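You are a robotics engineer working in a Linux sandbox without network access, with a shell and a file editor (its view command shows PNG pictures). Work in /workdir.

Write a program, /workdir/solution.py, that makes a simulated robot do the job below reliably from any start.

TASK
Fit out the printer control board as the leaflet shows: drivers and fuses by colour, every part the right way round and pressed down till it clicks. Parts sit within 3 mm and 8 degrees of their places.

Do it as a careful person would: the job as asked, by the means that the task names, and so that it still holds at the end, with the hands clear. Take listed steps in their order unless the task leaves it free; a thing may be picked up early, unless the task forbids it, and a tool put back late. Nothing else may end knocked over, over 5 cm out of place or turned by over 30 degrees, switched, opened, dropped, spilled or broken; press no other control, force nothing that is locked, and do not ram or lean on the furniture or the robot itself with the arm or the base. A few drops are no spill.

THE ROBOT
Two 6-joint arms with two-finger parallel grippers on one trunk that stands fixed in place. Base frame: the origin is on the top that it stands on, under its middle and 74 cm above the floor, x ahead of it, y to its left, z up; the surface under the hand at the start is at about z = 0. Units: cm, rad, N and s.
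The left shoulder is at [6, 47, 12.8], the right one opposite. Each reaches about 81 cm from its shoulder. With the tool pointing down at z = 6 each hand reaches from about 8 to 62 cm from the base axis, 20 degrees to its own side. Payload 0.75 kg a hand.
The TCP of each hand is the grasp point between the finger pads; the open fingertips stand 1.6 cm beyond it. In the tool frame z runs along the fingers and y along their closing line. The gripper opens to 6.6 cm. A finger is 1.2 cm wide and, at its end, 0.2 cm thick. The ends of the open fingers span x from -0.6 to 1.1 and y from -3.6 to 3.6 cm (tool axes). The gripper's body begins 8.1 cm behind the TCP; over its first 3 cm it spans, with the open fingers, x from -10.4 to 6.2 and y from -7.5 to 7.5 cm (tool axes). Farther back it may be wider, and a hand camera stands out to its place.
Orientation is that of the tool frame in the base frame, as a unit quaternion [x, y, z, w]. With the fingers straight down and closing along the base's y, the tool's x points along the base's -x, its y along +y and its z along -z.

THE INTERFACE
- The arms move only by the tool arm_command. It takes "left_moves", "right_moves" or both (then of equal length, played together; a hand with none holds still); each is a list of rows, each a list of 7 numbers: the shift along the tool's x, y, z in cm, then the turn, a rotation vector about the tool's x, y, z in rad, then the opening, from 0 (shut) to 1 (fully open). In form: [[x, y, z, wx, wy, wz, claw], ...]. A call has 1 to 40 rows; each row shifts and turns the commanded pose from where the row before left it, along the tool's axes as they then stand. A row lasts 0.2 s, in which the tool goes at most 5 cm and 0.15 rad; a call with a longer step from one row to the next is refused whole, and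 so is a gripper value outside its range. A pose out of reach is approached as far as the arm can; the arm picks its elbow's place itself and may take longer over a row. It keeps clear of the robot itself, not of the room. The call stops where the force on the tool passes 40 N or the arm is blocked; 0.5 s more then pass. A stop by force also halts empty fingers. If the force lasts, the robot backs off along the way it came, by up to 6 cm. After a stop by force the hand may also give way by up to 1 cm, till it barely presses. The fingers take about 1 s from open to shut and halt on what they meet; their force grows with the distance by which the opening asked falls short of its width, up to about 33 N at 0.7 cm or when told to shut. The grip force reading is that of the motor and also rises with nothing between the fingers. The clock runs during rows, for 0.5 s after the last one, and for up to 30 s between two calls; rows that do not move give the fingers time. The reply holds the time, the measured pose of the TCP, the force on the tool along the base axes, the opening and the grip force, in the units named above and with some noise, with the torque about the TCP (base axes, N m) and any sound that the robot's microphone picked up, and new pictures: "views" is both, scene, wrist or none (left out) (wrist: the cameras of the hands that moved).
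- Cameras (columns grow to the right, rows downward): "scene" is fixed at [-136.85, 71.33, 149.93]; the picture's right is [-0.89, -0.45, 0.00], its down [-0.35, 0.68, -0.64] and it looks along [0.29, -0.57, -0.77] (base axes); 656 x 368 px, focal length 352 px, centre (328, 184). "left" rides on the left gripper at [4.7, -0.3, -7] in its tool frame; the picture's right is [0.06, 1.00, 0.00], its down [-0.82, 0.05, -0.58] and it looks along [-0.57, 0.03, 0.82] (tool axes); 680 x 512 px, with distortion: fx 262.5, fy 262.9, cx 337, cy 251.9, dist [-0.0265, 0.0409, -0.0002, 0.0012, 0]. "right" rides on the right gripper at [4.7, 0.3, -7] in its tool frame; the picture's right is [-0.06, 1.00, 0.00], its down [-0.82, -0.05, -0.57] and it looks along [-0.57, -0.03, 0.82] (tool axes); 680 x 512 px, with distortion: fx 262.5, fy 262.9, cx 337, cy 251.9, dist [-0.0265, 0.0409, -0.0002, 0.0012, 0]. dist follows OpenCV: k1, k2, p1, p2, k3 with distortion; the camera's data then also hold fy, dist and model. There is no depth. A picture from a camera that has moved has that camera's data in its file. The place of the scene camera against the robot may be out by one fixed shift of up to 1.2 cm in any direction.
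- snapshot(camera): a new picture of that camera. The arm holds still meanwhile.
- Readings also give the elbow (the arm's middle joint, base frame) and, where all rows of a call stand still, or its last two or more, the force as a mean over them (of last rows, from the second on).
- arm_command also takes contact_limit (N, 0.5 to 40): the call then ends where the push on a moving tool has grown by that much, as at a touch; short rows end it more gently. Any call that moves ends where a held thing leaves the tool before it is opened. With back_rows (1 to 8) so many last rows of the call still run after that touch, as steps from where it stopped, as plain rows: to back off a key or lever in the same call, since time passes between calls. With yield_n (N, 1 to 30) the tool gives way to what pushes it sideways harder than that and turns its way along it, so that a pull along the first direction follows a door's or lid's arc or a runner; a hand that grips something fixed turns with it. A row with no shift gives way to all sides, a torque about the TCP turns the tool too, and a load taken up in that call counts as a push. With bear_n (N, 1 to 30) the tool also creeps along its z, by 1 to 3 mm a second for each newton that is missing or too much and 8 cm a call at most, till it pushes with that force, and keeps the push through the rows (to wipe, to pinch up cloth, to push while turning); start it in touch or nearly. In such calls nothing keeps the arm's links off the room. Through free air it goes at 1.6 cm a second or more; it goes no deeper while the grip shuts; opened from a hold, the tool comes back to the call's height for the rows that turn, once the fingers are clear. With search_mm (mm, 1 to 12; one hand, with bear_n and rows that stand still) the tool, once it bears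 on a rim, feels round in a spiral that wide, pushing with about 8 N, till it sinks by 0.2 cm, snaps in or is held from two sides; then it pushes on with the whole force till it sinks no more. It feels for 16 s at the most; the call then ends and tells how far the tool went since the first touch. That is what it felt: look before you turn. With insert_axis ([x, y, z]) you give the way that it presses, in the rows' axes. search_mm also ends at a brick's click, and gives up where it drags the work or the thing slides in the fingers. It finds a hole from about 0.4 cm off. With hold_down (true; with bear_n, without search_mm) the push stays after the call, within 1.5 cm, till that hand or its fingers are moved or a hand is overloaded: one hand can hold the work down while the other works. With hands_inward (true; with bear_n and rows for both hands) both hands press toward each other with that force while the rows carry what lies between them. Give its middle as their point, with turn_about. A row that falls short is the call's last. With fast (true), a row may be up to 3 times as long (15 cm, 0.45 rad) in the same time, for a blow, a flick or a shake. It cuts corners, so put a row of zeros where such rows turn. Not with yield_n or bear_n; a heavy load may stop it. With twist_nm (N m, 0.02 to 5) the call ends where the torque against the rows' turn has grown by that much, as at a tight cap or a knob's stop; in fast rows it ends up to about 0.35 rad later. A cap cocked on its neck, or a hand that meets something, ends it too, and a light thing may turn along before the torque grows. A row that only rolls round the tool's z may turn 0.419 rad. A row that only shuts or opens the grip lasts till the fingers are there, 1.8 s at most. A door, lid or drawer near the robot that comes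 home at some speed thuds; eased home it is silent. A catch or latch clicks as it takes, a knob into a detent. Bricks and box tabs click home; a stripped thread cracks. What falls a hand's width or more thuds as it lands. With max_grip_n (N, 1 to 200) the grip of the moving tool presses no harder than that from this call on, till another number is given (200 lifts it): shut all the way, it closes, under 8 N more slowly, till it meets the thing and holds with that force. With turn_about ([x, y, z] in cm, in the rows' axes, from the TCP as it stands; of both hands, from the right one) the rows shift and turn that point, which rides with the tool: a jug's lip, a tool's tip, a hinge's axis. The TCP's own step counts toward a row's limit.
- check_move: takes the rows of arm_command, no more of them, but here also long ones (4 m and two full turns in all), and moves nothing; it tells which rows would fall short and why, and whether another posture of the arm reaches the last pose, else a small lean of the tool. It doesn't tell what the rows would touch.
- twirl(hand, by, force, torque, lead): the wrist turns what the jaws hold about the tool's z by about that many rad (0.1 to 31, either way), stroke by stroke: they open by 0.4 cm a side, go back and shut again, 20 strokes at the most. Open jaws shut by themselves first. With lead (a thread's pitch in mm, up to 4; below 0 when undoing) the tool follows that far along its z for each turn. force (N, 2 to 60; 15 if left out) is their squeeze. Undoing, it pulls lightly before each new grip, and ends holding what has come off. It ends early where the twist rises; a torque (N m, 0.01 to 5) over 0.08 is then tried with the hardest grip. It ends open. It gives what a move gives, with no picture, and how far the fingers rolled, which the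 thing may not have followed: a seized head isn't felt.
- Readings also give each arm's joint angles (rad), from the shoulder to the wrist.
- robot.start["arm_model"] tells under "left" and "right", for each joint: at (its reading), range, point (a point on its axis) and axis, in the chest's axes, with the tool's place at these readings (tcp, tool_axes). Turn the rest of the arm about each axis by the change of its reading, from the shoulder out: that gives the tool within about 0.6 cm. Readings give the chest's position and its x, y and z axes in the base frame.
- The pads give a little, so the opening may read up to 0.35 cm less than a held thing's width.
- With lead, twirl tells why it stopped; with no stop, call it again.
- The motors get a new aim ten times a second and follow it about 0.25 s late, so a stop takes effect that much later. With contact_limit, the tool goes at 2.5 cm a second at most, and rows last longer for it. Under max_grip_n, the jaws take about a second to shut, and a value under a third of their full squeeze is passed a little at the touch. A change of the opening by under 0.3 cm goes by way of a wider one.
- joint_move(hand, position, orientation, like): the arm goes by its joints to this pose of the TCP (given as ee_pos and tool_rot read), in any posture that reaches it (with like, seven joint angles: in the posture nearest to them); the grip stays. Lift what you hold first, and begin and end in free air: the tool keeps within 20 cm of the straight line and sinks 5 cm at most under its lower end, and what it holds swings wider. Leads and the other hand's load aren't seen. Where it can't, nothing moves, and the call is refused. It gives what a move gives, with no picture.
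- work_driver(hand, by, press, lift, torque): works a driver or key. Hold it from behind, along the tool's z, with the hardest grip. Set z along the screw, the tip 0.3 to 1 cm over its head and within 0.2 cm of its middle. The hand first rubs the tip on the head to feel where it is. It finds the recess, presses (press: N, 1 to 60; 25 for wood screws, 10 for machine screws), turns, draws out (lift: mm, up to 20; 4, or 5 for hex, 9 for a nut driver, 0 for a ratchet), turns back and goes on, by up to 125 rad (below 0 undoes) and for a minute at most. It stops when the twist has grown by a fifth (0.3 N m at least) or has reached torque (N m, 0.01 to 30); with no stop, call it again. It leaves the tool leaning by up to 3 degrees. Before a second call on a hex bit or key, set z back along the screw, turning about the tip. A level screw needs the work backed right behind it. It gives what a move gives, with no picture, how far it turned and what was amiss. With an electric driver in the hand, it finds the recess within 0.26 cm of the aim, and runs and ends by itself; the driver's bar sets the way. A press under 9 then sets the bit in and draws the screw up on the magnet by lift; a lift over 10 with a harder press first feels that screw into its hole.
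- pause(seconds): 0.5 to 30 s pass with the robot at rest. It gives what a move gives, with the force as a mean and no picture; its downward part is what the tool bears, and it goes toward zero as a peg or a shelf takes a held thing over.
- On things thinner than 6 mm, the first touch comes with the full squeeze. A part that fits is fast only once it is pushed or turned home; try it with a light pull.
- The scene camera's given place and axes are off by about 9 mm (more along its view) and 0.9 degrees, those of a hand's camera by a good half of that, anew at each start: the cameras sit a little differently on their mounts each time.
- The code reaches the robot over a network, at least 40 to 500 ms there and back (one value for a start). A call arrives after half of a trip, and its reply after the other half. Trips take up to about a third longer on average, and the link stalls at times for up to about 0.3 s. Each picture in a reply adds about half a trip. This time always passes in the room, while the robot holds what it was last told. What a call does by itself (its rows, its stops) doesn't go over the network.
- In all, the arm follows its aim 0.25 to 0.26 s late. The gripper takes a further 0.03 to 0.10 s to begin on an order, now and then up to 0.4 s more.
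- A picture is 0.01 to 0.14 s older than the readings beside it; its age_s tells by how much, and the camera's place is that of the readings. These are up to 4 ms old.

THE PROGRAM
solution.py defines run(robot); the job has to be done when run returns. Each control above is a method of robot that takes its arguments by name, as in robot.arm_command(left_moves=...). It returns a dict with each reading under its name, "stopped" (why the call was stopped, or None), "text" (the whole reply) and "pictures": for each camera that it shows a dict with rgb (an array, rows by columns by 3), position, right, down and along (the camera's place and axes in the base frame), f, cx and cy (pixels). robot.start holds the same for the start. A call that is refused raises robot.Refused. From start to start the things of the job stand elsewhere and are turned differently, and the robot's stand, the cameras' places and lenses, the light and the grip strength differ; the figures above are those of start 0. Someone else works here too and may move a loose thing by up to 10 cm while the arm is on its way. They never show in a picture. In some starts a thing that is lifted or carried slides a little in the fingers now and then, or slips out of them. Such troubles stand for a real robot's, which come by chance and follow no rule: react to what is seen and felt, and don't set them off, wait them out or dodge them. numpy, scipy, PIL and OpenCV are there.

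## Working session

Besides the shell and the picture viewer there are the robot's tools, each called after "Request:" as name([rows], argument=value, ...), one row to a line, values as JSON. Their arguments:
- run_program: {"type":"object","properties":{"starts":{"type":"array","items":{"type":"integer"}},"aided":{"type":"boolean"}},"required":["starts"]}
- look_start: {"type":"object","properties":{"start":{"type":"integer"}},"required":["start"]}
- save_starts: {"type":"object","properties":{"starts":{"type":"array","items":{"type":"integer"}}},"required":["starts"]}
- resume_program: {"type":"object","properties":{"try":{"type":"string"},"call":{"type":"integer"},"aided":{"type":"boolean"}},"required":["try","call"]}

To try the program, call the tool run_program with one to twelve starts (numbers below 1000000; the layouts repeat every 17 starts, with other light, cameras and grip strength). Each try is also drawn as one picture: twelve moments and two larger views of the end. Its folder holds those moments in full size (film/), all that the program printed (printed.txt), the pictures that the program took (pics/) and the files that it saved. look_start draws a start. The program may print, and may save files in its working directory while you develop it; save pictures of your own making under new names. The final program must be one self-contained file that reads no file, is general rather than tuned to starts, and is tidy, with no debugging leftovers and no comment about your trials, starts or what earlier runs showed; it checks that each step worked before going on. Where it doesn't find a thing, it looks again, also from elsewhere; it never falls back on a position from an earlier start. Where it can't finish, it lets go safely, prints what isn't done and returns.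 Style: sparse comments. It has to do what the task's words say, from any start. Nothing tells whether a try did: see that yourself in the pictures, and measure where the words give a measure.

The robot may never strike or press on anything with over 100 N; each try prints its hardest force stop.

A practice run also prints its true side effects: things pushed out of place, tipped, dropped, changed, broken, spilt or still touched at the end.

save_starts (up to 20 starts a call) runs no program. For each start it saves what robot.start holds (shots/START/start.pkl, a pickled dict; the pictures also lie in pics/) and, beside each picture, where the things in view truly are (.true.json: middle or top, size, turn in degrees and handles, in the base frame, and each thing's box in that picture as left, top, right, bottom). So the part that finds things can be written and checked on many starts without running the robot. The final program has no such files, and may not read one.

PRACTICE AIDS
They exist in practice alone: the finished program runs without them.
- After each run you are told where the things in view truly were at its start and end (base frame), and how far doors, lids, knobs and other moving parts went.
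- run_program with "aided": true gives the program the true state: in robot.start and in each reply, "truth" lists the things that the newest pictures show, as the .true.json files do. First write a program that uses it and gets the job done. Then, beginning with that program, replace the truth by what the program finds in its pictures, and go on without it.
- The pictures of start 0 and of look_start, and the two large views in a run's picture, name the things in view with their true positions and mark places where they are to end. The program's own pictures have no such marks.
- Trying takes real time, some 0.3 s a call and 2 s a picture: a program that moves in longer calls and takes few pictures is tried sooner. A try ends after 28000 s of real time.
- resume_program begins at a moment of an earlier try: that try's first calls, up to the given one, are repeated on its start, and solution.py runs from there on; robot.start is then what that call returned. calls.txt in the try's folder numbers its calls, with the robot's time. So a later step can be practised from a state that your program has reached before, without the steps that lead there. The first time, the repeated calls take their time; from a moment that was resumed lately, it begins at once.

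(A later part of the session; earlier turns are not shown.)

```bash
cd /workdir && python3 -c "
import json,pickle
for s in range(17):
    t=json.load(open(f'shots/{s}/pics/000_left.true.json'))
    st=pickle.load(open(f'shots/{s}/start.pkl','rb'))
    print('---',s, st['left_ee_pos'], st['right_ee_pos'])
    for k in t['things']:
        print('  ',k['name'],k['centre'],k['size'],k['yaw'],k['tilt'],k['foot_top_z'], [x for x in k if x not in ('name','centre','size','yaw','tilt','foot_top_z','box')])
"
```

```text
--- 0 [33.13, 11.99, 25.44] [35.53, -21.83, 21.79]
   purple motor driver [31.4, 22.4, 0.6] [1.6, 2.0, 1.1] 54.0 0 [0.0, 1.1] []
   red motor driver [42.1, -1.6, 0.6] [1.6, 2.0, 1.1] -96.0 0 [0.0, 1.1] []
   yellow motor driver [42.4, 23.0, 0.6] [1.6, 2.0, 1.1] 6.0 0 [0.0, 1.1] []
   pink motor driver [30.6, 6.0, 0.6] [1.6, 2.0, 1.1] -95.0 180 [0.0, 1.1] []
   blue fuse [27.0, -15.3, 1.7] [0.5, 1.9, 1.9] -154.0 0 [0.7, 2.6] []
   narrow terminal plug [40.2, -37.9, 1.2] [1.5, 1.3, 2.3] -37.0 0 [0.0, 2.3] []
   radio module [32.3, -34.1, 0.8] [2.6, 1.6, 1.5] -179.0 0 [0.0, 1.5] []
   memory card [26.6, 16.8, 2.2] [2.4, 0.2, 3.2] -96.0 0 [0.6, 3.8] []
   memory stick [26.0, 11.4, 2.9] [1.8, 0.8, 4.5] -96.0 0 [0.6, 5.1] []
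   heat sink [42.0, 3.3, 0.8] [1.9, 1.4, 1.6] 69.0 0 [0.0, 1.6] []
   heat sink [32.6, -29.9, 0.8] [1.9, 1.4, 1.6] 82.0 0 [0.0, 1.6] []
   heat sink [43.7, -32.3, 0.8] [1.9, 1.4, 1.6] 65.0 0 [0.0, 1.6] []
   driver holder [31.9, 13.6, 0.9] [10.4, 15.6, 1.8] -96.0 0 [0.0, 1.8] []
   fuse holder [19.2, -26.3, 0.7] [11.2, 15.6, 1.4] -97.0 0 [0.0, 1.4] []
   retaining cap [38.2, 25.5, 0.8] [1.8, 1.8, 1.5] -90.0 0 [0.0, 1.5] []
   drive yoke [24.7, 24.8, 1.2] [1.7, 1.7, 2.4] -90.0 0 [0.0, 2.4] []
--- 1 [37.46, 18.37, 21.76] [34.7, -6.65, 24.58]
   purple motor driver [30.5, 22.0, 1.2] [1.6, 2.0, 1.1] -93.0 0 [0.6, 1.7] []
   red motor driver [39.2, 16.2, 0.8] [1.6, 2.0, 1.1] 68.0 28 [-0.1, 1.7] []
   yellow motor driver [38.0, 24.1, 1.2] [1.6, 2.0, 1.1] 48.0 0 [0.6, 1.7] []
   red fuse [22.4, -36.9, 0.3] [0.5, 1.9, 1.9] -45.0 90 [0.0, 0.5] []
   wide terminal plug [41.8, -19.2, 1.2] [3.0, 1.3, 2.3] -138.0 0 [0.0, 2.3] []
   narrow terminal plug [32.9, -31.0, 0.7] [1.5, 1.3, 2.3] -144.0 90 [0.0, 1.3] []
   relay [33.3, -10.2, 0.8] [1.6, 2.0, 2.9] 42.0 90 [0.0, 1.6] []
   radio module [29.5, -34.3, 0.8] [2.6, 1.6, 1.5] -141.0 0 [0.0, 1.5] []
   memory stick [25.0, 17.1, 2.9] [1.8, 0.8, 4.5] -93.0 0 [0.6, 5.1] []
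   heat sink [39.1, 4.2, 0.8] [1.9, 1.4, 1.6] -123.0 0 [0.0, 1.6] []
   driver holder [30.8, 19.6, 0.9] [10.4, 15.6, 1.8] -93.0 0 [0.0, 1.8] []
   retaining cap [33.2, 30.5, 0.8] [1.8, 1.8, 1.5] -90.0 0 [0.0, 1.5] []
   leaflet [55.6, 3.4, 13.3] [42.0, 19.3, 26.5] -92.0 0 [0.0, 26.5] []
   idler gear [26.4, 32.5, 0.8] [3.9, 3.8, 1.5] -90.0 0 [0.0, 1.5] []
   spur gear [33.7, 37.5, 0.6] [4.9, 4.8, 1.2] -90.0 0 [0.0, 1.2] []
   fuse holder [26.8, -22.9, 0.7] [11.2, 15.6, 1.4] -83.0 0 [0.0, 1.4] []
--- 2 [32.97, 12.53, 21.71] [33.7, -10.32, 21.7]
   purple motor driver [24.4, 25.9, 0.6] [1.6, 2.0, 1.1] 135.0 0 [0.0, 1.1] []
   red motor driver [38.0, 2.2, 0.6] [1.6, 2.0, 1.1] 167.0 0 [0.0, 1.1] []
   yellow motor driver [38.5, 17.6, 0.6] [1.6, 2.0, 1.1] 25.0 0 [0.0, 1.1] []
   pink motor driver [26.3, 13.6, 1.2] [1.6, 2.0, 1.1] -90.0 0 [0.6, 1.7] []
   brown fuse [25.2, -17.1, 0.9] [0.5, 1.9, 1.9] -69.0 90 [0.6, 1.1] []
   blue fuse [25.3, -0.7, 1.7] [0.5, 1.9, 1.9] 62.0 0 [0.7, 2.6] []
   wide terminal plug [39.3, -2.1, 1.2] [3.0, 1.3, 2.3] -51.0 0 [0.0, 2.3] []
   relay [36.3, -7.2, 1.5] [1.6, 2.0, 2.9] 19.0 0 [0.0, 2.9] []
   radio module [26.0, -35.9, 0.8] [2.6, 1.6, 1.5] 77.0 0 [0.0, 1.5] []
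   heat sink [41.1, 11.2, 0.8] [1.9, 1.4, 1.6] 42.0 0 [0.0, 1.6] []
   heat sink [30.7, -32.3, 0.8] [1.9, 1.4, 1.6] -65.0 0 [0.0, 1.6] []
   heat sink [33.8, 3.7, 0.8] [1.9, 1.4, 1.6] -112.0 0 [0.0, 1.6] []
   driver holder [26.7, 16.0, 0.9] [10.4, 15.6, 1.8] -90.0 0 [0.0, 1.8] []
   leaflet [53.9, -13.8, 13.3] [42.0, 19.3, 26.5] -88.0 0 [0.0, 26.5] []
   fuse holder [29.2, -22.3, 0.7] [11.2, 15.6, 1.4] -91.0 0 [0.0, 1.4] []
   retaining cap [33.2, 30.5, 0.8] [1.8, 1.8, 1.5] -90.0 0 [0.0, 1.5] []
--- 3 [34.2, 8.57, 25.31] [39.54, -31.0, 21.82]
   purple motor driver [25.8, 19.8, 0.6] [1.6, 2.0, 1.1] -11.0 0 [0.0, 1.1] []
   red motor driver [28.9, 10.5, 1.2] [1.6, 2.0, 1.1] -109.0 0 [0.6, 1.7] []
   yellow motor driver [33.4, 16.6, 1.0] [1.6, 2.0, 1.1] 29.0 31 [-0.1, 2.1] []
   pink motor driver [24.8, 4.9, 0.6] [1.6, 2.0, 1.1] 103.0 0 [0.0, 1.1] []
   wide terminal plug [31.5, -5.2, 1.4] [3.0, 1.3, 2.3] 164.0 14 [-0.1, 3.0] []
   relay [35.3, -37.5, 1.5] [1.6, 2.0, 2.9] 151.0 0 [0.0, 2.9] []
   radio module [43.2, -20.2, 0.8] [2.6, 1.6, 1.5] -126.0 0 [0.0, 1.5] []
   heat sink [42.1, 14.6, 0.8] [1.9, 1.4, 1.6] -5.0 0 [0.0, 1.6] []
   heat sink [36.2, -8.9, 0.8] [1.9, 1.4, 1.6] -165.0 0 [0.0, 1.6] []
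   heat sink [35.2, -0.3, 0.8] [1.9, 1.4, 1.6] -120.0 0 [0.0, 1.6] []
   heat sink [44.5, -30.9, 0.8] [1.9, 1.4, 1.6] -77.0 0 [0.0, 1.6] []
   fuse holder [26.7, -28.3, 0.7] [11.2, 15.6, 1.4] -90.0 0 [0.0, 1.4] []
   driver holder [26.7, 11.0, 0.9] [10.4, 15.6, 1.8] -90.0 0 [0.0, 1.8] []
   leaflet [57.7, -12.2, 13.3] [42.0, 19.3, 26.5] -90.0 0 [0.0, 26.5] []
   retaining cap [33.2, 25.5, 0.8] [1.8, 1.8, 1.5] -90.0 0 [0.0, 1.5] []
   idler gear [26.4, 27.5, 0.8] [3.9, 3.8, 1.5] -90.0 0 [0.0, 1.5] []
--- 4 [29.22, 19.92, 27.36] [32.9, -12.71, 21.68]
   purple motor driver [25.9, 24.8, 0.6] [1.6, 2.0, 1.1] -91.0 0 [0.0, 1.1] []
   red motor driver [41.1, 0.1, 0.6] [1.6, 2.0, 1.1] 87.0 0 [0.0, 1.1] []
   yellow motor driver [36.2, 25.2, 0.6] [1.6, 2.0, 1.1] 41.0 0 [0.0, 1.1] []
   pink motor driver [31.3, 13.6, 1.2] [1.6, 2.0, 1.1] -90.0 0 [0.6, 1.7] []
   wide terminal plug [41.5, -11.2, 1.2] [3.0, 1.3, 2.3] 60.0 0 [0.0, 2.3] []
   narrow terminal plug [36.1, -35.0, 1.2] [1.5, 1.3, 2.3] 5.0 0 [0.0, 2.3] []
   relay [18.1, 5.3, 1.5] [1.6, 2.0, 2.9] -45.0 0 [0.0, 2.9] []
   radio module [27.6, -17.1, 0.8] [2.6, 1.6, 1.5] -87.0 0 [0.0, 1.5] []
   memory card [26.1, 18.6, 2.2] [2.4, 0.2, 3.2] -90.0 1 [0.6, 3.8] []
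   memory stick [26.1, 13.2, 2.9] [1.8, 0.8, 4.5] -90.0 0 [0.6, 5.1] []
   heat sink [43.1, 22.0, 0.8] [1.9, 1.4, 1.6] -41.0 0 [0.0, 1.6] []
   heat sink [44.3, 13.1, 0.8] [1.9, 1.4, 1.6] 82.0 0 [0.0, 1.6] []
   fuse holder [31.7, -23.3, 0.7] [11.2, 15.6, 1.4] -90.0 0 [0.0, 1.4] []
   leaflet [57.2, -14.1, 13.3] [42.0, 19.3, 26.5] -99.0 0 [0.0, 26.5] []
   driver holder [31.7, 16.0, 0.9] [10.4, 15.6, 1.8] -90.0 0 [0.0, 1.8] []
   drive yoke [24.7, 29.8, 1.2] [1.7, 1.7, 2.4] -90.0 0 [0.0, 2.4] []
--- 5 [31.85, 15.17, 21.76] [33.2, -11.87, 21.65]
   purple motor driver [26.0, 18.3, 1.2] [1.6, 2.0, 1.1] -49.0 0 [0.6, 1.7] []
   yellow motor driver [43.7, 16.7, 0.6] [1.6, 2.0, 1.1] -1.0 0 [0.0, 1.1] []
   pink motor driver [30.3, 9.8, 0.6] [1.6, 2.0, 1.1] 19.0 0 [0.0, 1.1] []
   blue fuse [26.7, -9.6, 1.7] [0.5, 1.9, 1.9] 115.0 0 [0.7, 2.6] []
   wide terminal plug [45.9, -22.6, 1.2] [3.0, 1.3, 2.3] -45.0 0 [0.0, 2.3] []
   narrow terminal plug [26.7, -38.3, 1.2] [1.5, 1.3, 2.3] -48.0 0 [0.0, 2.3] []
   relay [22.7, -6.1, 2.1] [1.6, 2.0, 2.9] 167.0 1 [0.7, 3.6] []
   radio module [28.7, 0.6, 1.5] [2.6, 1.6, 1.5] -30.0 1 [0.7, 2.3] []
   memory card [19.3, 20.0, 2.2] [2.4, 0.2, 3.2] -86.0 0 [0.6, 3.8] []
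   heat sink [45.6, -7.4, 0.8] [1.9, 1.4, 1.6] -71.0 0 [0.0, 1.6] []
   heat sink [42.0, 2.2, 0.8] [1.9, 1.4, 1.6] -11.0 0 [0.0, 1.6] []
   heat sink [38.6, -6.4, 0.8] [1.9, 1.4, 1.6] -19.0 0 [0.0, 1.6] []
   driver holder [25.1, 17.8, 0.9] [10.4, 15.6, 1.8] -86.0 0 [0.0, 1.8] []
   fuse holder [31.7, -23.3, 0.7] [11.2, 15.6, 1.4] -90.0 0 [0.0, 1.4] []
   drive yoke [24.7, 29.8, 1.2] [1.7, 1.7, 2.4] -90.0 0 [0.0, 2.4] []
   retaining cap [38.2, 30.5, 0.8] [1.8, 1.8, 1.5] -90.0 0 [0.0, 1.5] []
--- 6 [32.65, 13.21, 21.68] [32.13, -14.38, 21.72]
   purple motor driver [34.0, 7.1, 1.2] [1.6, 2.0, 1.1] -132.0 0 [0.6, 1.7] []
   red motor driver [39.9, -8.7, 0.6] [1.6, 2.0, 1.1] -142.0 0 [0.0, 1.1] []
   yellow motor driver [37.5, 11.8, 1.2] [1.6, 2.0, 1.1] 91.0 0 [0.6, 1.7] []
   pink motor driver [29.5, 2.9, 0.8] [1.6, 2.0, 1.1] -122.0 23 [0.0, 1.6] []
   brown fuse [21.5, -37.8, 0.3] [0.5, 1.9, 1.9] -165.0 90 [0.0, 0.5] []
   red fuse [37.0, -42.7, 0.3] [0.5, 1.9, 1.9] -92.0 90 [0.0, 0.5] []
   wide terminal plug [44.0, -23.8, 1.2] [3.0, 1.3, 2.3] -1.0 0 [0.0, 2.3] []
   narrow terminal plug [45.0, -6.9, 1.2] [1.5, 1.3, 2.3] 59.0 0 [0.0, 2.3] []
   relay [41.1, -15.4, 1.5] [1.6, 2.0, 2.9] -53.0 0 [0.0, 2.9] []
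   radio module [31.1, -20.9, 0.8] [2.6, 1.6, 1.5] -126.0 42 [-0.6, 2.2] []
   memory card [26.5, 14.7, 2.2] [2.4, 0.2, 3.2] -92.0 0 [0.6, 3.8] []
   memory stick [26.3, 9.3, 2.9] [1.8, 0.8, 4.5] -92.0 0 [0.6, 5.1] []
   heat sink [43.5, 8.9, 0.8] [1.9, 1.4, 1.6] 14.0 0 [0.0, 1.6] []
   driver holder [32.0, 11.9, 0.9] [10.4, 15.6, 1.8] -92.0 0 [0.0, 1.8] []
   retaining cap [38.2, 25.5, 0.8] [1.8, 1.8, 1.5] -90.0 0 [0.0, 1.5] []
   drive yoke [24.7, 24.8, 1.2] [1.7, 1.7, 2.4] -90.0 0 [0.0, 2.4] []
--- 7 [31.04, 16.83, 26.89] [32.03, -14.6, 21.73]
   purple motor driver [17.6, 21.3, 1.2] [1.6, 2.0, 1.1] -110.0 0 [0.6, 1.7] []
   red motor driver [24.2, 13.8, 0.9] [1.6, 2.0, 1.1] -127.0 34 [-0.1, 2.0] []
   yellow motor driver [36.9, 24.8, 0.6] [1.6, 2.0, 1.1] 24.0 0 [0.0, 1.1] []
   blue fuse [19.8, -7.7, 1.7] [0.5, 1.9, 1.9] 138.0 0 [0.7, 2.6] []
   narrow terminal plug [38.6, -33.6, 1.2] [1.5, 1.3, 2.3] 129.0 0 [0.0, 2.3] []
   relay [30.1, -35.0, 1.5] [1.6, 2.0, 2.9] 165.0 0 [0.0, 2.9] []
   heat sink [38.8, 2.6, 0.8] [1.9, 1.4, 1.6] -33.0 0 [0.0, 1.6] []
   heat sink [41.1, -15.3, 0.8] [1.9, 1.4, 1.6] 77.0 0 [0.0, 1.6] []
   heat sink [40.6, -3.0, 0.8] [1.9, 1.4, 1.6] -168.0 0 [0.0, 1.6] []
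   heat sink [41.1, -25.5, 0.8] [1.9, 1.4, 1.6] 58.0 0 [0.0, 1.6] []
   fuse holder [26.7, -23.3, 0.7] [11.2, 15.6, 1.4] -90.0 0 [0.0, 1.4] []
   leaflet [55.5, -8.7, 13.3] [42.0, 19.3, 26.5] -93.0 0 [0.0, 26.5] []
   retaining cap [33.2, 30.5, 0.8] [1.8, 1.8, 1.5] -90.0 0 [0.0, 1.5] []
   driver holder [17.1, 18.9, 0.9] [10.4, 15.6, 1.8] -110.0 0 [0.0, 1.8] []
   idler gear [26.4, 32.5, 0.8] [3.9, 3.8, 1.5] -90.0 0 [0.0, 1.5] []
   drive yoke [19.7, 29.8, 1.2] [1.7, 1.7, 2.4] -90.0 0 [0.0, 2.4] []
--- 8 [40.92, 28.67, 21.74] [34.9, -5.24, 21.59]
   purple motor driver [38.2, 25.2, 0.6] [1.6, 2.0, 1.1] 172.0 0 [0.0, 1.1] []
   red motor driver [42.2, 7.1, 0.6] [1.6, 2.0, 1.1] 105.0 0 [0.0, 1.1] []
   yellow motor driver [39.6, 13.4, 0.6] [1.6, 2.0, 1.1] -68.0 0 [0.0, 1.1] []
   pink motor driver [27.0, 8.7, 0.6] [1.6, 2.0, 1.1] 109.0 0 [0.0, 1.1] []
   brown fuse [27.2, -2.7, 1.7] [0.5, 1.9, 1.9] -88.0 0 [0.7, 2.6] []
   narrow terminal plug [34.0, -6.3, 1.2] [1.5, 1.3, 2.3] -47.0 0 [0.0, 2.3] []
   relay [36.5, 3.3, 1.5] [1.6, 2.0, 2.9] -52.0 0 [0.0, 2.9] []
   radio module [36.9, -14.6, 0.8] [2.6, 1.6, 1.5] -78.0 0 [0.0, 1.5] []
   heat sink [32.6, -2.6, 0.8] [1.9, 1.4, 1.6] 158.0 0 [0.0, 1.6] []
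   heat sink [39.7, -23.6, 0.8] [1.9, 1.4, 1.6] -33.0 0 [0.0, 1.6] []
   retaining cap [33.2, 30.5, 0.8] [1.8, 1.8, 1.5] -90.0 0 [0.0, 1.5] []
   spur gear [33.7, 37.5, 0.6] [4.9, 4.8, 1.2] -90.0 0 [0.0, 1.2] []
   leaflet [56.0, 3.6, 13.3] [42.0, 19.3, 26.5] -86.0 0 [0.0, 26.5] []
   spacer [38.4, 46.3, 1.2] [1.6, 1.5, 2.4] -90.0 0 [0.0, 2.4] []
   driver holder [26.7, 16.0, 0.9] [10.4, 15.6, 1.8] -90.0 0 [0.0, 1.8] []
   fuse holder [26.7, -23.3, 0.7] [11.2, 15.6, 1.4] -90.0 0 [0.0, 1.4] []
--- 9 [31.69, 15.52, 26.85] [36.19, -20.74, 21.76]
   purple motor driver [28.1, 16.3, 1.2] [1.6, 2.0, 1.1] 96.0 0 [0.6, 1.7] []
   red motor driver [32.0, 11.0, 1.2] [1.6, 2.0, 1.1] 136.0 0 [0.6, 1.7] []
   yellow motor driver [28.9, 24.8, 0.6] [1.6, 2.0, 1.1] -129.0 0 [0.0, 1.1] []
   pink motor driver [22.2, 8.9, 0.6] [1.6, 2.0, 1.1] 140.0 0 [0.0, 1.1] []
   wide terminal plug [26.8, -39.7, 1.2] [3.0, 1.3, 2.3] -132.0 0 [0.0, 2.3] []
   relay [39.4, -34.8, 1.5] [1.6, 2.0, 2.9] 14.0 0 [0.0, 2.9] []
   radio module [33.6, -10.0, 0.8] [2.6, 1.6, 1.5] -75.0 0 [0.0, 1.5] []
   memory card [21.1, 18.6, 2.2] [2.4, 0.2, 3.2] -90.0 0 [0.6, 3.8] []
   memory stick [21.1, 13.2, 2.9] [1.8, 0.8, 4.5] -90.0 0 [0.6, 5.1] []
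   heat sink [39.8, -6.6, 0.8] [1.9, 1.4, 1.6] 83.0 0 [0.0, 1.6] []
   heat sink [36.1, 2.7, 0.8] [1.9, 1.4, 1.6] -97.0 0 [0.0, 1.6] []
   fuse holder [26.7, -23.3, 0.7] [11.2, 15.6, 1.4] -90.0 0 [0.0, 1.4] []
   driver holder [26.7, 16.0, 0.9] [10.4, 15.6, 1.8] -90.0 0 [0.0, 1.8] []
   retaining cap [33.2, 30.5, 0.8] [1.8, 1.8, 1.5] -90.0 0 [0.0, 1.5] []
   leaflet [53.5, 4.4, 13.3] [42.0, 19.3, 26.5] -86.0 0 [0.0, 26.5] []
   idler gear [26.4, 32.5, 0.8] [3.9, 3.8, 1.5] -90.0 0 [0.0, 1.5] []
--- 10 [33.79, 10.14, 25.04] [32.26, -14.08, 23.8]
   purple motor driver [36.9, 22.9, 0.6] [1.6, 2.0, 1.1] -84.0 0 [0.0, 1.1] []
   red motor driver [41.6, 0.2, 0.6] [1.6, 2.0, 1.1] -171.0 0 [0.0, 1.1] []
   yellow motor driver [33.7, 20.4, 1.2] [1.6, 2.0, 1.1] 122.0 0 [0.6, 1.7] []
   pink motor driver [25.5, 15.9, 1.2] [1.6, 2.0, 1.1] 83.0 0 [0.6, 1.7] []
   wide terminal plug [27.4, -36.0, 1.2] [3.0, 1.3, 2.3] -112.0 0 [0.0, 2.3] []
   narrow terminal plug [34.4, -6.4, 1.2] [1.5, 1.3, 2.3] -155.0 0 [0.0, 2.3] []
   relay [35.0, -14.6, 1.5] [1.6, 2.0, 2.9] -122.0 0 [0.0, 2.9] []
   heat sink [41.1, 6.5, 0.8] [1.9, 1.4, 1.6] 100.0 0 [0.0, 1.6] []
   heat sink [37.4, 10.0, 0.8] [1.9, 1.4, 1.6] -158.0 0 [0.0, 1.6] []
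   heat sink [37.1, -22.5, 0.8] [1.9, 1.4, 1.6] -123.0 0 [0.0, 1.6] []
   driver holder [26.7, 16.0, 0.9] [10.4, 15.6, 1.8] -90.0 0 [0.0, 1.8] []
   fuse holder [25.6, -25.1, 0.7] [11.2, 15.6, 1.4] -91.0 0 [0.0, 1.4] []
   leaflet [57.4, -2.4, 13.3] [42.0, 19.3, 26.5] -91.0 0 [0.0, 26.5] []
   retaining cap [33.2, 30.5, 0.8] [1.8, 1.8, 1.5] -90.0 0 [0.0, 1.5] []
   idler gear [26.4, 32.5, 0.8] [3.9, 3.8, 1.5] -90.0 0 [0.0, 1.5] []
   spur gear [33.7, 37.5, 0.6] [4.9, 4.8, 1.2] -90.0 0 [0.0, 1.2] []
--- 11 [32.24, 14.3, 27.2] [31.65, -15.63, 25.45]
   purple motor driver [25.9, 17.2, 1.2] [1.6, 2.0, 1.1] -92.0 0 [0.6, 1.7] []
   red motor driver [40.2, 9.8, 0.6] [1.6, 2.0, 1.1] 123.0 0 [0.0, 1.1] []
   yellow motor driver [26.2, 24.6, 0.6] [1.6, 2.0, 1.1] 176.0 0 [0.0, 1.1] []
   pink motor driver [25.7, 12.4, 1.2] [1.6, 2.0, 1.1] -92.0 0 [0.6, 1.7] []
   wide terminal plug [31.0, -18.4, 0.7] [3.0, 1.3, 2.3] -6.0 90 [0.0, 1.3] []
   narrow terminal plug [34.7, -2.1, 1.2] [1.5, 1.3, 2.3] -13.0 0 [0.0, 2.3] []
   relay [37.5, -5.8, 1.5] [1.6, 2.0, 2.9] 48.0 0 [0.0, 2.9] []
   heat sink [42.2, -21.6, 0.8] [1.9, 1.4, 1.6] -65.0 0 [0.0, 1.6] []
   heat sink [35.3, -26.8, 0.8] [1.9, 1.4, 1.6] -175.0 0 [0.0, 1.6] []
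   driver holder [26.2, 14.8, 0.9] [10.4, 15.6, 1.8] -92.0 0 [0.0, 1.8] []
   fuse holder [24.3, -25.4, 0.7] [11.2, 15.6, 1.4] -93.0 0 [0.0, 1.4] []
   leaflet [56.4, -7.8, 13.3] [42.0, 19.3, 26.5] -94.0 0 [0.0, 26.5] []
   retaining cap [33.2, 30.5, 0.8] [1.8, 1.8, 1.5] -90.0 0 [0.0, 1.5] []
   idler gear [26.4, 32.5, 0.8] [3.9, 3.8, 1.5] -90.0 0 [0.0, 1.5] []
   drive yoke [19.7, 29.8, 1.2] [1.7, 1.7, 2.4] -90.0 0 [0.0, 2.4] []
   spur gear [33.7, 37.5, 0.6] [4.9, 4.8, 1.2] -90.0 0 [0.0, 1.2] []
--- 12 [35.44, 22.05, 21.79] [27.43, -8.84, 21.69]
   purple motor driver [28.1, 21.0, 1.2] [1.6, 2.0, 1.1] -117.0 0 [0.6, 1.7] []
   red motor driver [42.5, 5.3, 0.6] [1.6, 2.0, 1.1] 94.0 0 [0.0, 1.1] []
   yellow motor driver [35.2, 15.0, 0.9] [1.6, 2.0, 1.1] -100.0 27 [-0.1, 1.8] []
   pink motor driver [20.5, 13.9, 0.6] [1.6, 2.0, 1.1] 27.0 180 [0.0, 1.1] []
   brown fuse [26.4, -32.3, 0.3] [0.5, 1.9, 1.9] 128.0 90 [0.0, 0.5] []
   wide terminal plug [41.2, -8.5, 1.2] [3.0, 1.3, 2.3] 86.0 0 [0.0, 2.3] []
   radio module [24.3, -7.6, 1.5] [2.6, 1.6, 1.5] -55.0 1 [0.8, 2.3] []
   memory card [23.5, 23.5, 2.2] [2.4, 0.2, 3.2] -117.0 0 [0.6, 3.8] []
   heat sink [42.9, 10.2, 0.8] [1.9, 1.4, 1.6] -88.0 0 [0.0, 1.6] []
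   heat sink [35.9, -3.8, 0.8] [1.9, 1.4, 1.6] -98.0 0 [0.0, 1.6] []
   heat sink [39.5, -14.3, 0.8] [1.9, 1.4, 1.6] 75.0 0 [0.0, 1.6] []
   heat sink [35.2, 4.1, 0.8] [1.9, 1.4, 1.6] 156.0 0 [0.0, 1.6] []
   retaining cap [33.2, 30.5, 0.8] [1.8, 1.8, 1.5] -90.0 0 [0.0, 1.5] []
   driver holder [27.4, 18.7, 0.9] [10.4, 15.6, 1.8] -117.0 0 [0.0, 1.8] []
   idler gear [26.4, 32.5, 0.8] [3.9, 3.8, 1.5] -90.0 0 [0.0, 1.5] []
   fuse holder [26.7, -23.3, 0.7] [11.2, 15.6, 1.4] -90.0 0 [0.0, 1.4] []
--- 13 [31.19, 16.54, 23.94] [27.0, -10.11, 26.6]
   purple motor driver [32.5, 21.1, 0.6] [1.6, 2.0, 1.1] 66.0 0 [0.0, 1.1] []
   red motor driver [27.3, 17.4, 0.6] [1.6, 2.0, 1.1] -137.0 0 [0.0, 1.1] []
   yellow motor driver [45.5, 21.8, 0.6] [1.6, 2.0, 1.1] 100.0 0 [0.0, 1.1] []
   pink motor driver [32.2, 12.8, 0.6] [1.6, 2.0, 1.1] -88.0 0 [0.0, 1.1] []
   red fuse [24.6, -32.6, 0.3] [0.5, 1.9, 1.9] 46.0 90 [0.0, 0.5] []
   wide terminal plug [37.7, -16.1, 1.2] [3.0, 1.3, 2.3] 13.0 0 [0.0, 2.3] []
   narrow terminal plug [15.1, -5.2, 1.2] [1.5, 1.3, 2.3] 80.0 0 [0.0, 2.3] []
   relay [34.0, -35.8, 1.5] [1.6, 2.0, 2.9] -109.0 0 [0.0, 2.9] []
   radio module [21.4, -22.3, 1.4] [2.6, 1.6, 1.5] -67.0 4 [0.5, 2.2] []
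   heat sink [34.0, -8.2, 0.8] [1.9, 1.4, 1.6] -58.0 0 [0.0, 1.6] []
   heat sink [40.4, 4.2, 0.8] [1.9, 1.4, 1.6] 58.0 0 [0.0, 1.6] []
   heat sink [43.4, -1.6, 0.8] [1.9, 1.4, 1.6] 117.0 0 [0.0, 1.6] []
   retaining cap [33.2, 30.5, 0.8] [1.8, 1.8, 1.5] -90.0 0 [0.0, 1.5] []
   idler gear [26.4, 32.5, 0.8] [3.9, 3.8, 1.5] -90.0 0 [0.0, 1.5] []
   drive yoke [19.7, 29.8, 1.2] [1.7, 1.7, 2.4] -90.0 0 [0.0, 2.4] []
   driver holder [14.2, 18.5, 0.9] [10.4, 15.6, 1.8] -68.0 0 [0.0, 1.8] []
--- 14 [34.18, 8.33, 21.61] [30.55, -17.57, 28.75]
   red motor driver [39.9, 9.7, 0.6] [1.6, 2.0, 1.1] -22.0 0 [0.0, 1.1] []
   yellow motor driver [23.4, 23.9, 1.2] [1.6, 2.0, 1.1] 75.0 1 [0.7, 1.8] []
   brown fuse [22.7, -23.4, 0.9] [0.5, 1.9, 1.9] -172.0 90 [0.6, 1.1] []
   wide terminal plug [39.2, -3.6, 1.2] [3.0, 1.3, 2.3] -141.0 0 [0.0, 2.3] []
   narrow terminal plug [38.2, -24.1, 1.2] [1.5, 1.3, 2.3] -1.0 0 [0.0, 2.3] []
   radio module [35.4, -30.9, 0.8] [2.6, 1.6, 1.5] 27.0 0 [0.0, 1.5] []
   heat sink [31.0, -36.8, 0.8] [1.9, 1.4, 1.6] -25.0 0 [0.0, 1.6] []
   heat sink [34.7, 4.9, 0.8] [1.9, 1.4, 1.6] 88.0 0 [0.0, 1.6] []
   heat sink [40.4, -17.1, 0.8] [1.9, 1.4, 1.6] -180.0 0 [0.0, 1.6] []
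   leaflet [56.1, -2.6, 13.3] [42.0, 19.3, 26.5] -94.0 0 [0.0, 26.5] []
   driver holder [18.4, 18.1, 0.9] [10.4, 15.6, 1.8] -60.0 0 [0.0, 1.8] []
   fuse holder [25.4, -21.6, 0.7] [11.2, 15.6, 1.4] -89.0 0 [0.0, 1.4] []
   retaining cap [33.2, 30.5, 0.8] [1.8, 1.8, 1.5] -90.0 0 [0.0, 1.5] []
   idler gear [26.4, 32.5, 0.8] [3.9, 3.8, 1.5] -90.0 0 [0.0, 1.5] []
   spur gear [33.7, 37.5, 0.6] [4.9, 4.8, 1.2] -90.0 0 [0.0, 1.2] []
   small gear [25.7, 39.5, 0.8] [1.9, 1.9, 1.5] -90.0 0 [0.0, 1.5] []
--- 15 [31.85, 15.1, 21.74] [27.72, -7.89, 26.99]
   purple motor driver [32.3, 15.5, 1.2] [1.6, 2.0, 1.1] 165.0 0 [0.6, 1.7] []
   red motor driver [41.9, -2.6, 0.6] [1.6, 2.0, 1.1] 46.0 0 [0.0, 1.1] []
   yellow motor driver [40.4, 6.6, 0.6] [1.6, 2.0, 1.1] -66.0 0 [0.0, 1.1] []
   pink motor driver [20.5, 10.2, 0.6] [1.6, 2.0, 1.1] -9.0 0 [0.0, 1.1] []
   brown fuse [28.7, -13.4, 1.7] [0.5, 1.9, 1.9] -47.0 0 [0.7, 2.6] []
   red fuse [27.2, -26.3, 0.9] [0.5, 1.9, 1.9] -84.0 90 [0.6, 1.1] []
   blue fuse [24.0, -10.8, 1.7] [0.5, 1.9, 1.9] -102.0 0 [0.7, 2.6] []
   wide terminal plug [36.9, -40.6, 1.2] [3.0, 1.3, 2.3] 114.0 0 [0.0, 2.3] []
   narrow terminal plug [45.3, -19.3, 1.2] [1.5, 1.3, 2.3] -76.0 0 [0.0, 2.3] []
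   relay [15.4, -34.3, 1.5] [1.6, 2.0, 2.9] 108.0 0 [0.0, 2.9] []
   radio module [40.6, -15.2, 0.8] [2.6, 1.6, 1.5] 126.0 0 [0.0, 1.5] []
   memory card [26.1, 18.6, 2.2] [2.4, 0.2, 3.2] -90.0 0 [0.6, 3.8] []
   memory stick [26.1, 13.2, 2.9] [1.8, 0.8, 4.5] -90.0 0 [0.6, 5.1] []
   heat sink [16.7, 2.7, 0.8] [1.9, 1.4, 1.6] -88.0 0 [0.0, 1.6] []
   heat sink [38.8, 26.0, 0.8] [1.9, 1.4, 1.6] 8.0 0 [0.0, 1.6] []
   heat sink [51.4, 16.0, 0.8] [1.9, 1.4, 1.6] 98.0 0 [0.0, 1.6] []
--- 16 [34.23, 8.26, 21.67] [32.32, -14.04, 21.69]
   red motor driver [31.7, 13.6, 1.2] [1.6, 2.0, 1.1] -90.0 0 [0.6, 1.7] []
   yellow motor driver [35.1, 18.0, 1.0] [1.6, 2.0, 1.1] -66.0 34 [-0.1, 2.0] []
   pink motor driver [35.2, 4.9, 0.6] [1.6, 2.0, 1.1] -135.0 0 [0.0, 1.1] []
   blue fuse [21.6, -21.5, 0.6] [0.5, 1.9, 1.9] 0.0 76 [-0.2, 1.5] []
   narrow terminal plug [35.7, -25.5, 1.8] [1.5, 1.3, 2.3] 29.0 0 [0.6, 2.9] []
   relay [22.3, -13.9, 2.1] [1.6, 2.0, 2.9] -159.0 2 [0.6, 3.6] []
   radio module [41.7, -15.1, 0.8] [2.6, 1.6, 1.5] -153.0 0 [0.0, 1.5] []
   heat sink [35.8, -0.1, 0.8] [1.9, 1.4, 1.6] -31.0 0 [0.0, 1.6] []
   heat sink [40.1, -11.1, 0.8] [1.9, 1.4, 1.6] 15.0 0 [0.0, 1.6] []
   heat sink [34.5, -8.8, 0.8] [1.9, 1.4, 1.6] -117.0 0 [0.0, 1.6] []
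   fuse holder [29.9, -24.1, 0.7] [11.2, 15.6, 1.4] -90.0 0 [0.0, 1.4] []
   driver holder [26.7, 16.0, 0.9] [10.4, 15.6, 1.8] -90.0 0 [0.0, 1.8] []
   leaflet [55.5, -4.2, 13.3] [42.0, 19.3, 26.5] -88.0 0 [0.0, 26.5] []
   retaining cap [33.2, 30.5, 0.8] [1.8, 1.8, 1.5] -90.0 0 [0.0, 1.5] []
   idler gear [26.4, 32.5, 0.8] [3.9, 3.8, 1.5] -90.0 0 [0.0, 1.5] []
   spur gear [33.7, 37.5, 0.6] [4.9, 4.8, 1.2] -90.0 0 [0.0, 1.2] []
```

```bash
cd /workdir && python3 -c "
import json,pickle
st=pickle.load(open(f'shots/0/start.pkl','rb'))
for k,v in st.items():
    if k=='pictures':
        for c,p in v.items(): print(c,{a:(b if a!='rgb' else b.shape) for a,b in p.items()})
    else: print(k,v)
"; pip list 2>/dev/null; which gcc g++ cc clang
```

```text
stopped None
text time_s: 0.0
left_ee_pos: [33.13, 11.99, 25.44]
left_tool_rot: [0.003, 1.0, 0.007, -0.005]
left_force: [-0.3, 0.3, -0.9]
left_ft_torque: [0.02, -0.05, 0.0]
left_width: 6.62
left_gripper_force: 0.1
left_joint angles: [0.911, 0.328, 0.0, 1.038, 0.0, 1.794, 0.906]
left_elbow: [15.37, 34.97, 39.33]
right_ee_pos: [35.53, -21.83, 21.79]
right_tool_rot: [-0.004, 1.0, -0.004, -0.005]
right_force: [0.4, -0.9, -0.4]
right_ft_torque: [0.04, -0.02, -0.01]
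right_width: 6.6
right_gripper_force: 0.1
right_joint angles: [0.705, 0.105, 0.0, 1.473, 0.002, 1.576, 0.698]
right_elbow: [12.88, -41.35, 42.2]
chest position: [-0.02, 0.0, 12.8]
chest axes: [[1.0, 0.0004, 0.0], [-0.0004, 1.0, 0.0], [0.0, 0.0, 1.0]]
time_s 0.0
left_ee_pos [33.13, 11.99, 25.44]
left_tool_rot [0.003, 1.0, 0.007, -0.005]
left_force [-0.3, 0.3, -0.9]
left_ft_torque [0.02, -0.05, 0.0]
left_width 6.62
left_gripper_force 0.1
left_joint angles [0.911, 0.328, 0.0, 1.038, 0.0, 1.794, 0.906]
left_elbow [15.37, 34.97, 39.33]
right_ee_pos [35.53, -21.83, 21.79]
right_tool_rot [-0.004, 1.0, -0.004, -0.005]
right_force [0.4, -0.9, -0.4]
right_ft_torque [0.04, -0.02, -0.01]
right_width 6.6
right_gripper_force 0.1
right_joint angles [0.705, 0.105, 0.0, 1.473, 0.002, 1.576, 0.698]
right_elbow [12.88, -41.35, 42.2]
chest position [-0.02, 0.0, 12.8]
chest axes [[1.0, 0.0004, 0.0], [-0.0004, 1.0, 0.0], [0.0, 0.0, 1.0]]
scene {'position': array([-136.85,   71.33,  149.93]), 'right': array([-0.8917, -0.4527,  0.    ]), 'down': array([-0.3463,  0.6821, -0.6441]), 'along': array([ 0.2915, -0.5743, -0.765 ]), 'f': 351.6, 'cx': 328.0, 'cy': 184.0, 'age_s': 0.06, 'rgb': (368, 656, 3)}
right {'position': array([ 30.81, -21.52,  28.9 ]), 'right': array([ 0.0516,  0.9986, -0.0076]), 'down': array([ 0.8232, -0.0382,  0.5664]), 'along': array([ 0.5653, -0.0354, -0.8241]), 'f': 262.5, 'cx': 337.0, 'cy': 251.9, 'fy': 262.9, 'dist': array([-0.0265,  0.0409, -0.0002,  0.0012,  0.    ]), 'model': 'radial', 'age_s': 0.048, 'rgb': (512, 680, 3)}
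left {'position': array([28.51, 11.6 , 32.38]), 'right': array([-0.0561,  0.9983,  0.0156]), 'down': array([0.8223, 0.0373, 0.5678]), 'along': array([ 0.5663,  0.0447, -0.823 ]), 'f': 262.5, 'cx': 337.0, 'cy': 251.9, 'fy': 262.9, 'dist': array([-0.0265,  0.0409, -0.0002,  0.0012,  0.    ]), 'model': 'radial', 'age_s': 0.039, 'rgb': (512, 680, 3)}
arm_model {'left': {'at': [0.91176, 0.3276, 0.0, 1.03777, 0.0, 1.7935, 0.90565], 'range': [[-3.05433, 3.05433], [-1.81514, 1.22173], [0.0, 0.0], [0.03491, 3.10669], [-3.05433, 3.05433], [-1.8326, 2.19911], [-3.05433, 3.05433]], 'point': [[6.0, 47.0, -4.8], [6.0, 47.0, 0.0], [6.0, 47.0, 0.0], [15.37, 34.91, 26.49], [27.36, 19.43, 30.57], [33.35, 11.69, 32.61], [33.24, 11.83, 22.13]], 'axis': [[0.0, 0.0, -1.0], [0.7906, 0.6124, 0.0], [0.0, 0.0, 0.0], [0.7906, 0.6124, 0.0], [-0.5995, 0.774, -0.2038], [0.7906, 0.6124, 0.0001], [0.0106, -0.0138, 0.9998]], 'slides': [False, False, False, False, False, False, False], 'tcp': [33.15, 11.97, 12.63], 'tool_axes': [[-0.9999, 0.0052, 0.0099], [0.0054, 0.9999, 0.0137], [-0.0098, 0.0138, -0.9999]]}, 'right': {'at': [0.70546, 0.10507, 0.0, 1.47393, 0.00122, 1.5769, 0.69848], 'range': [[-3.05433, 3.05433], [-1.81514, 1.22173], [0.0, 0.0], [0.03491, 3.10669], [-3.05433, 3.05433], [-1.8326, 2.19911], [-3.05433, 3.05433]], 'point': [[6.0, -47.0, -4.8], [6.0, -47.0, 0.0], [6.0, -47.0, 0.0], [12.91, -41.12, 29.21], [28.13, -28.15, 29.05], [35.75, -21.67, 28.97], [35.62, -21.76, 18.49]], 'axis': [[0.0, 0.0, 1.0], [-0.6483, 0.7614, 0.0], [0.0, 0.0, 0.0], [-0.6483, 0.7614, 0.0], [0.7613, 0.6483, -0.0082], [-0.6483, 0.7614, 0.0012], [-0.0117, -0.0084, -0.9999]], 'slides': [False, False, False, False, False, False, False], 'tcp': [35.52, -21.84, 8.99], 'tool_axes': [[-0.9999, -0.006, 0.0109], [-0.0061, 0.9999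, -0.0083], [-0.0109, -0.0084, -0.9999]]}}which: no gcc in (/usr/local/sbin:/usr/local/bin:/usr/sbin:/usr/bin:/sbin:/bin)
which: no g++ in (/usr/local/sbin:/usr/local/bin:/usr/sbin:/usr/bin:/sbin:/bin)
which: no cc in (/usr/local/sbin:/usr/local/bin:/usr/sbin:/usr/bin:/sbin:/bin)
which: no clang in (/usr/local/sbin:/usr/local/bin:/usr/sbin:/usr/bin:/sbin:/bin)
```

```bash
cd /workdir && mkdir -p tmp && python3 -c "
from PIL import Image
for g in range(0,17,4):
    ss=list(range(g,min(g+4,17)))
    W=Image.new('RGB',(1360,512*len(ss)))
    for i,s in enumerate(ss):
        W.paste(Image.open(f'shots/{s}/pics/000_left.png').rotate(180),(0,512*i))
        W.paste(Image.open(f'shots/{s}/pics/000_right.png').rotate(180),(680,512*i))
    W.save(f'tmp/g{g}.png')
"; python3 --version; python3 -c "help('modules')" 2>/dev/null | head -80
```

```text
Python 3.13.15

Please wait a moment while I gather a list of all available modules...

OpenGL              _stat               fcntl               readline
PIL                 _statistics         filecmp             reprlib
__future__          _string             fileinput           resource
__hello__           _strptime           fnmatch             rlcompleter
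__phello__          _struct             fractions           robot_link
_abc                _suggestions        fsspec              runpy
_aix_support        _symtable           ftplib              sched
_android_support    _sysconfig          functools           scipy
_apple_support      _sysconfigdata__linux_x86_64-linux-gnu gc                  secrets
_ast                _testbuffer         genericpath         select
_asyncio            _testcapi           getopt              selectors
_bisect             _testclinic         getpass             shelve
_blake2             _testclinic_limited gettext             shlex
_bz2                _testexternalinspection glfw                shutil
_codecs             _testimportmultiple glob                signal
_codecs_cn          _testinternalcapi   graphlib            site
_codecs_hk          _testlimitedcapi    grp                 smtplib
_codecs_iso2022     _testmultiphase     gzip                socket
_codecs_jp          _testsinglephase    hashlib             socketserver
_codecs_kr          _thread             heapq               sqlite3
_codecs_tw          _threading_local    hmac                sre_compile
_collections        _tokenize           html                sre_constants
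_collections_abc    _tracemalloc        http                sre_parse
_colorize           _typing             idlelib             ssl
_compat_pickle      _uuid               imaplib             stat
_compression        _warnings           importlib           statistics
_contextvars        _weakref            importlib_resources string
_csv                _weakrefset         inspect             stringprep
_ctypes             _xxtestfuzz         io                  struct
_ctypes_test        _zoneinfo           ipaddress           subprocess
_curses             abc                 itertools           symtable
_curses_panel       absl                json                sys
_datetime           antigravity         keyword             sysconfig
_dbm                argparse            linecache           syslog
_decimal            array               locale              tabnanny
_elementtree        ast                 logging             tarfile
_functools          asyncio             lzma                tempfile
_gdbm               atexit              mailbox             termios
_hashlib            base64              marshal             test
_heapq              bdb                 math                textwrap
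_imp                binascii            mimetypes           this
_interpchannels     bisect              mmap                threading
_interpqueues       builtins            modulefinder        time
_interpreters       bz2                 mujoco              timeit
_io                 cProfile            multiprocessing     tkinter
_ios_support        calendar            netrc               token
_json               cmath               ntpath              tokenize
_locale             cmd                 nturl2path          tomllib
_lsprof             code                numbers             trace
_lzma               codecs              numpy               traceback
_markupbase         codeop              opcode              tracemalloc
_md5                collections         operator            tty
_multibytecodec     colorsys            optparse            turtle
_multiprocessing    compileall          os                  turtledemo
_opcode             concurrent          pathlib             types
_opcode_metadata    configparser        pdb                 typing
_operator           contextlib          pickle              typing_extensions
_osx_support        contextvars         pickletools         unicodedata
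_pickle             copy                pkgutil             unittest
_posixshmem         copyreg             platform            urllib
_posixsubprocess    csv                 plistlib            uuid
_py_abc             ctypes              poplib              venv
_pydatetime         curses              posix               warnings
_pydecimal          cv2                 posixpath           wave
_pyio               dataclasses         pprint              weakref
_pylong             datetime            profile             webbrowser
_pyrepl             dbm                 pstats              wsgiref
_queue              decimal             pty                 xml
_random             difflib             pwd                 xmlrpc
_sha1               dis                 py_compile          xxlimited
_sha2               doctest             pyclbr              xxlimited_35
_sha3               email               pydoc               xxsubtype
_signal             encodings           pydoc_data          zipapp
_sitebuiltins       ensurepip           pyexpat             zipfile
_socket             enum                queue               zipimport
_sqlite3            errno               quopri              zipp
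_sre                etils               random              zlib
```

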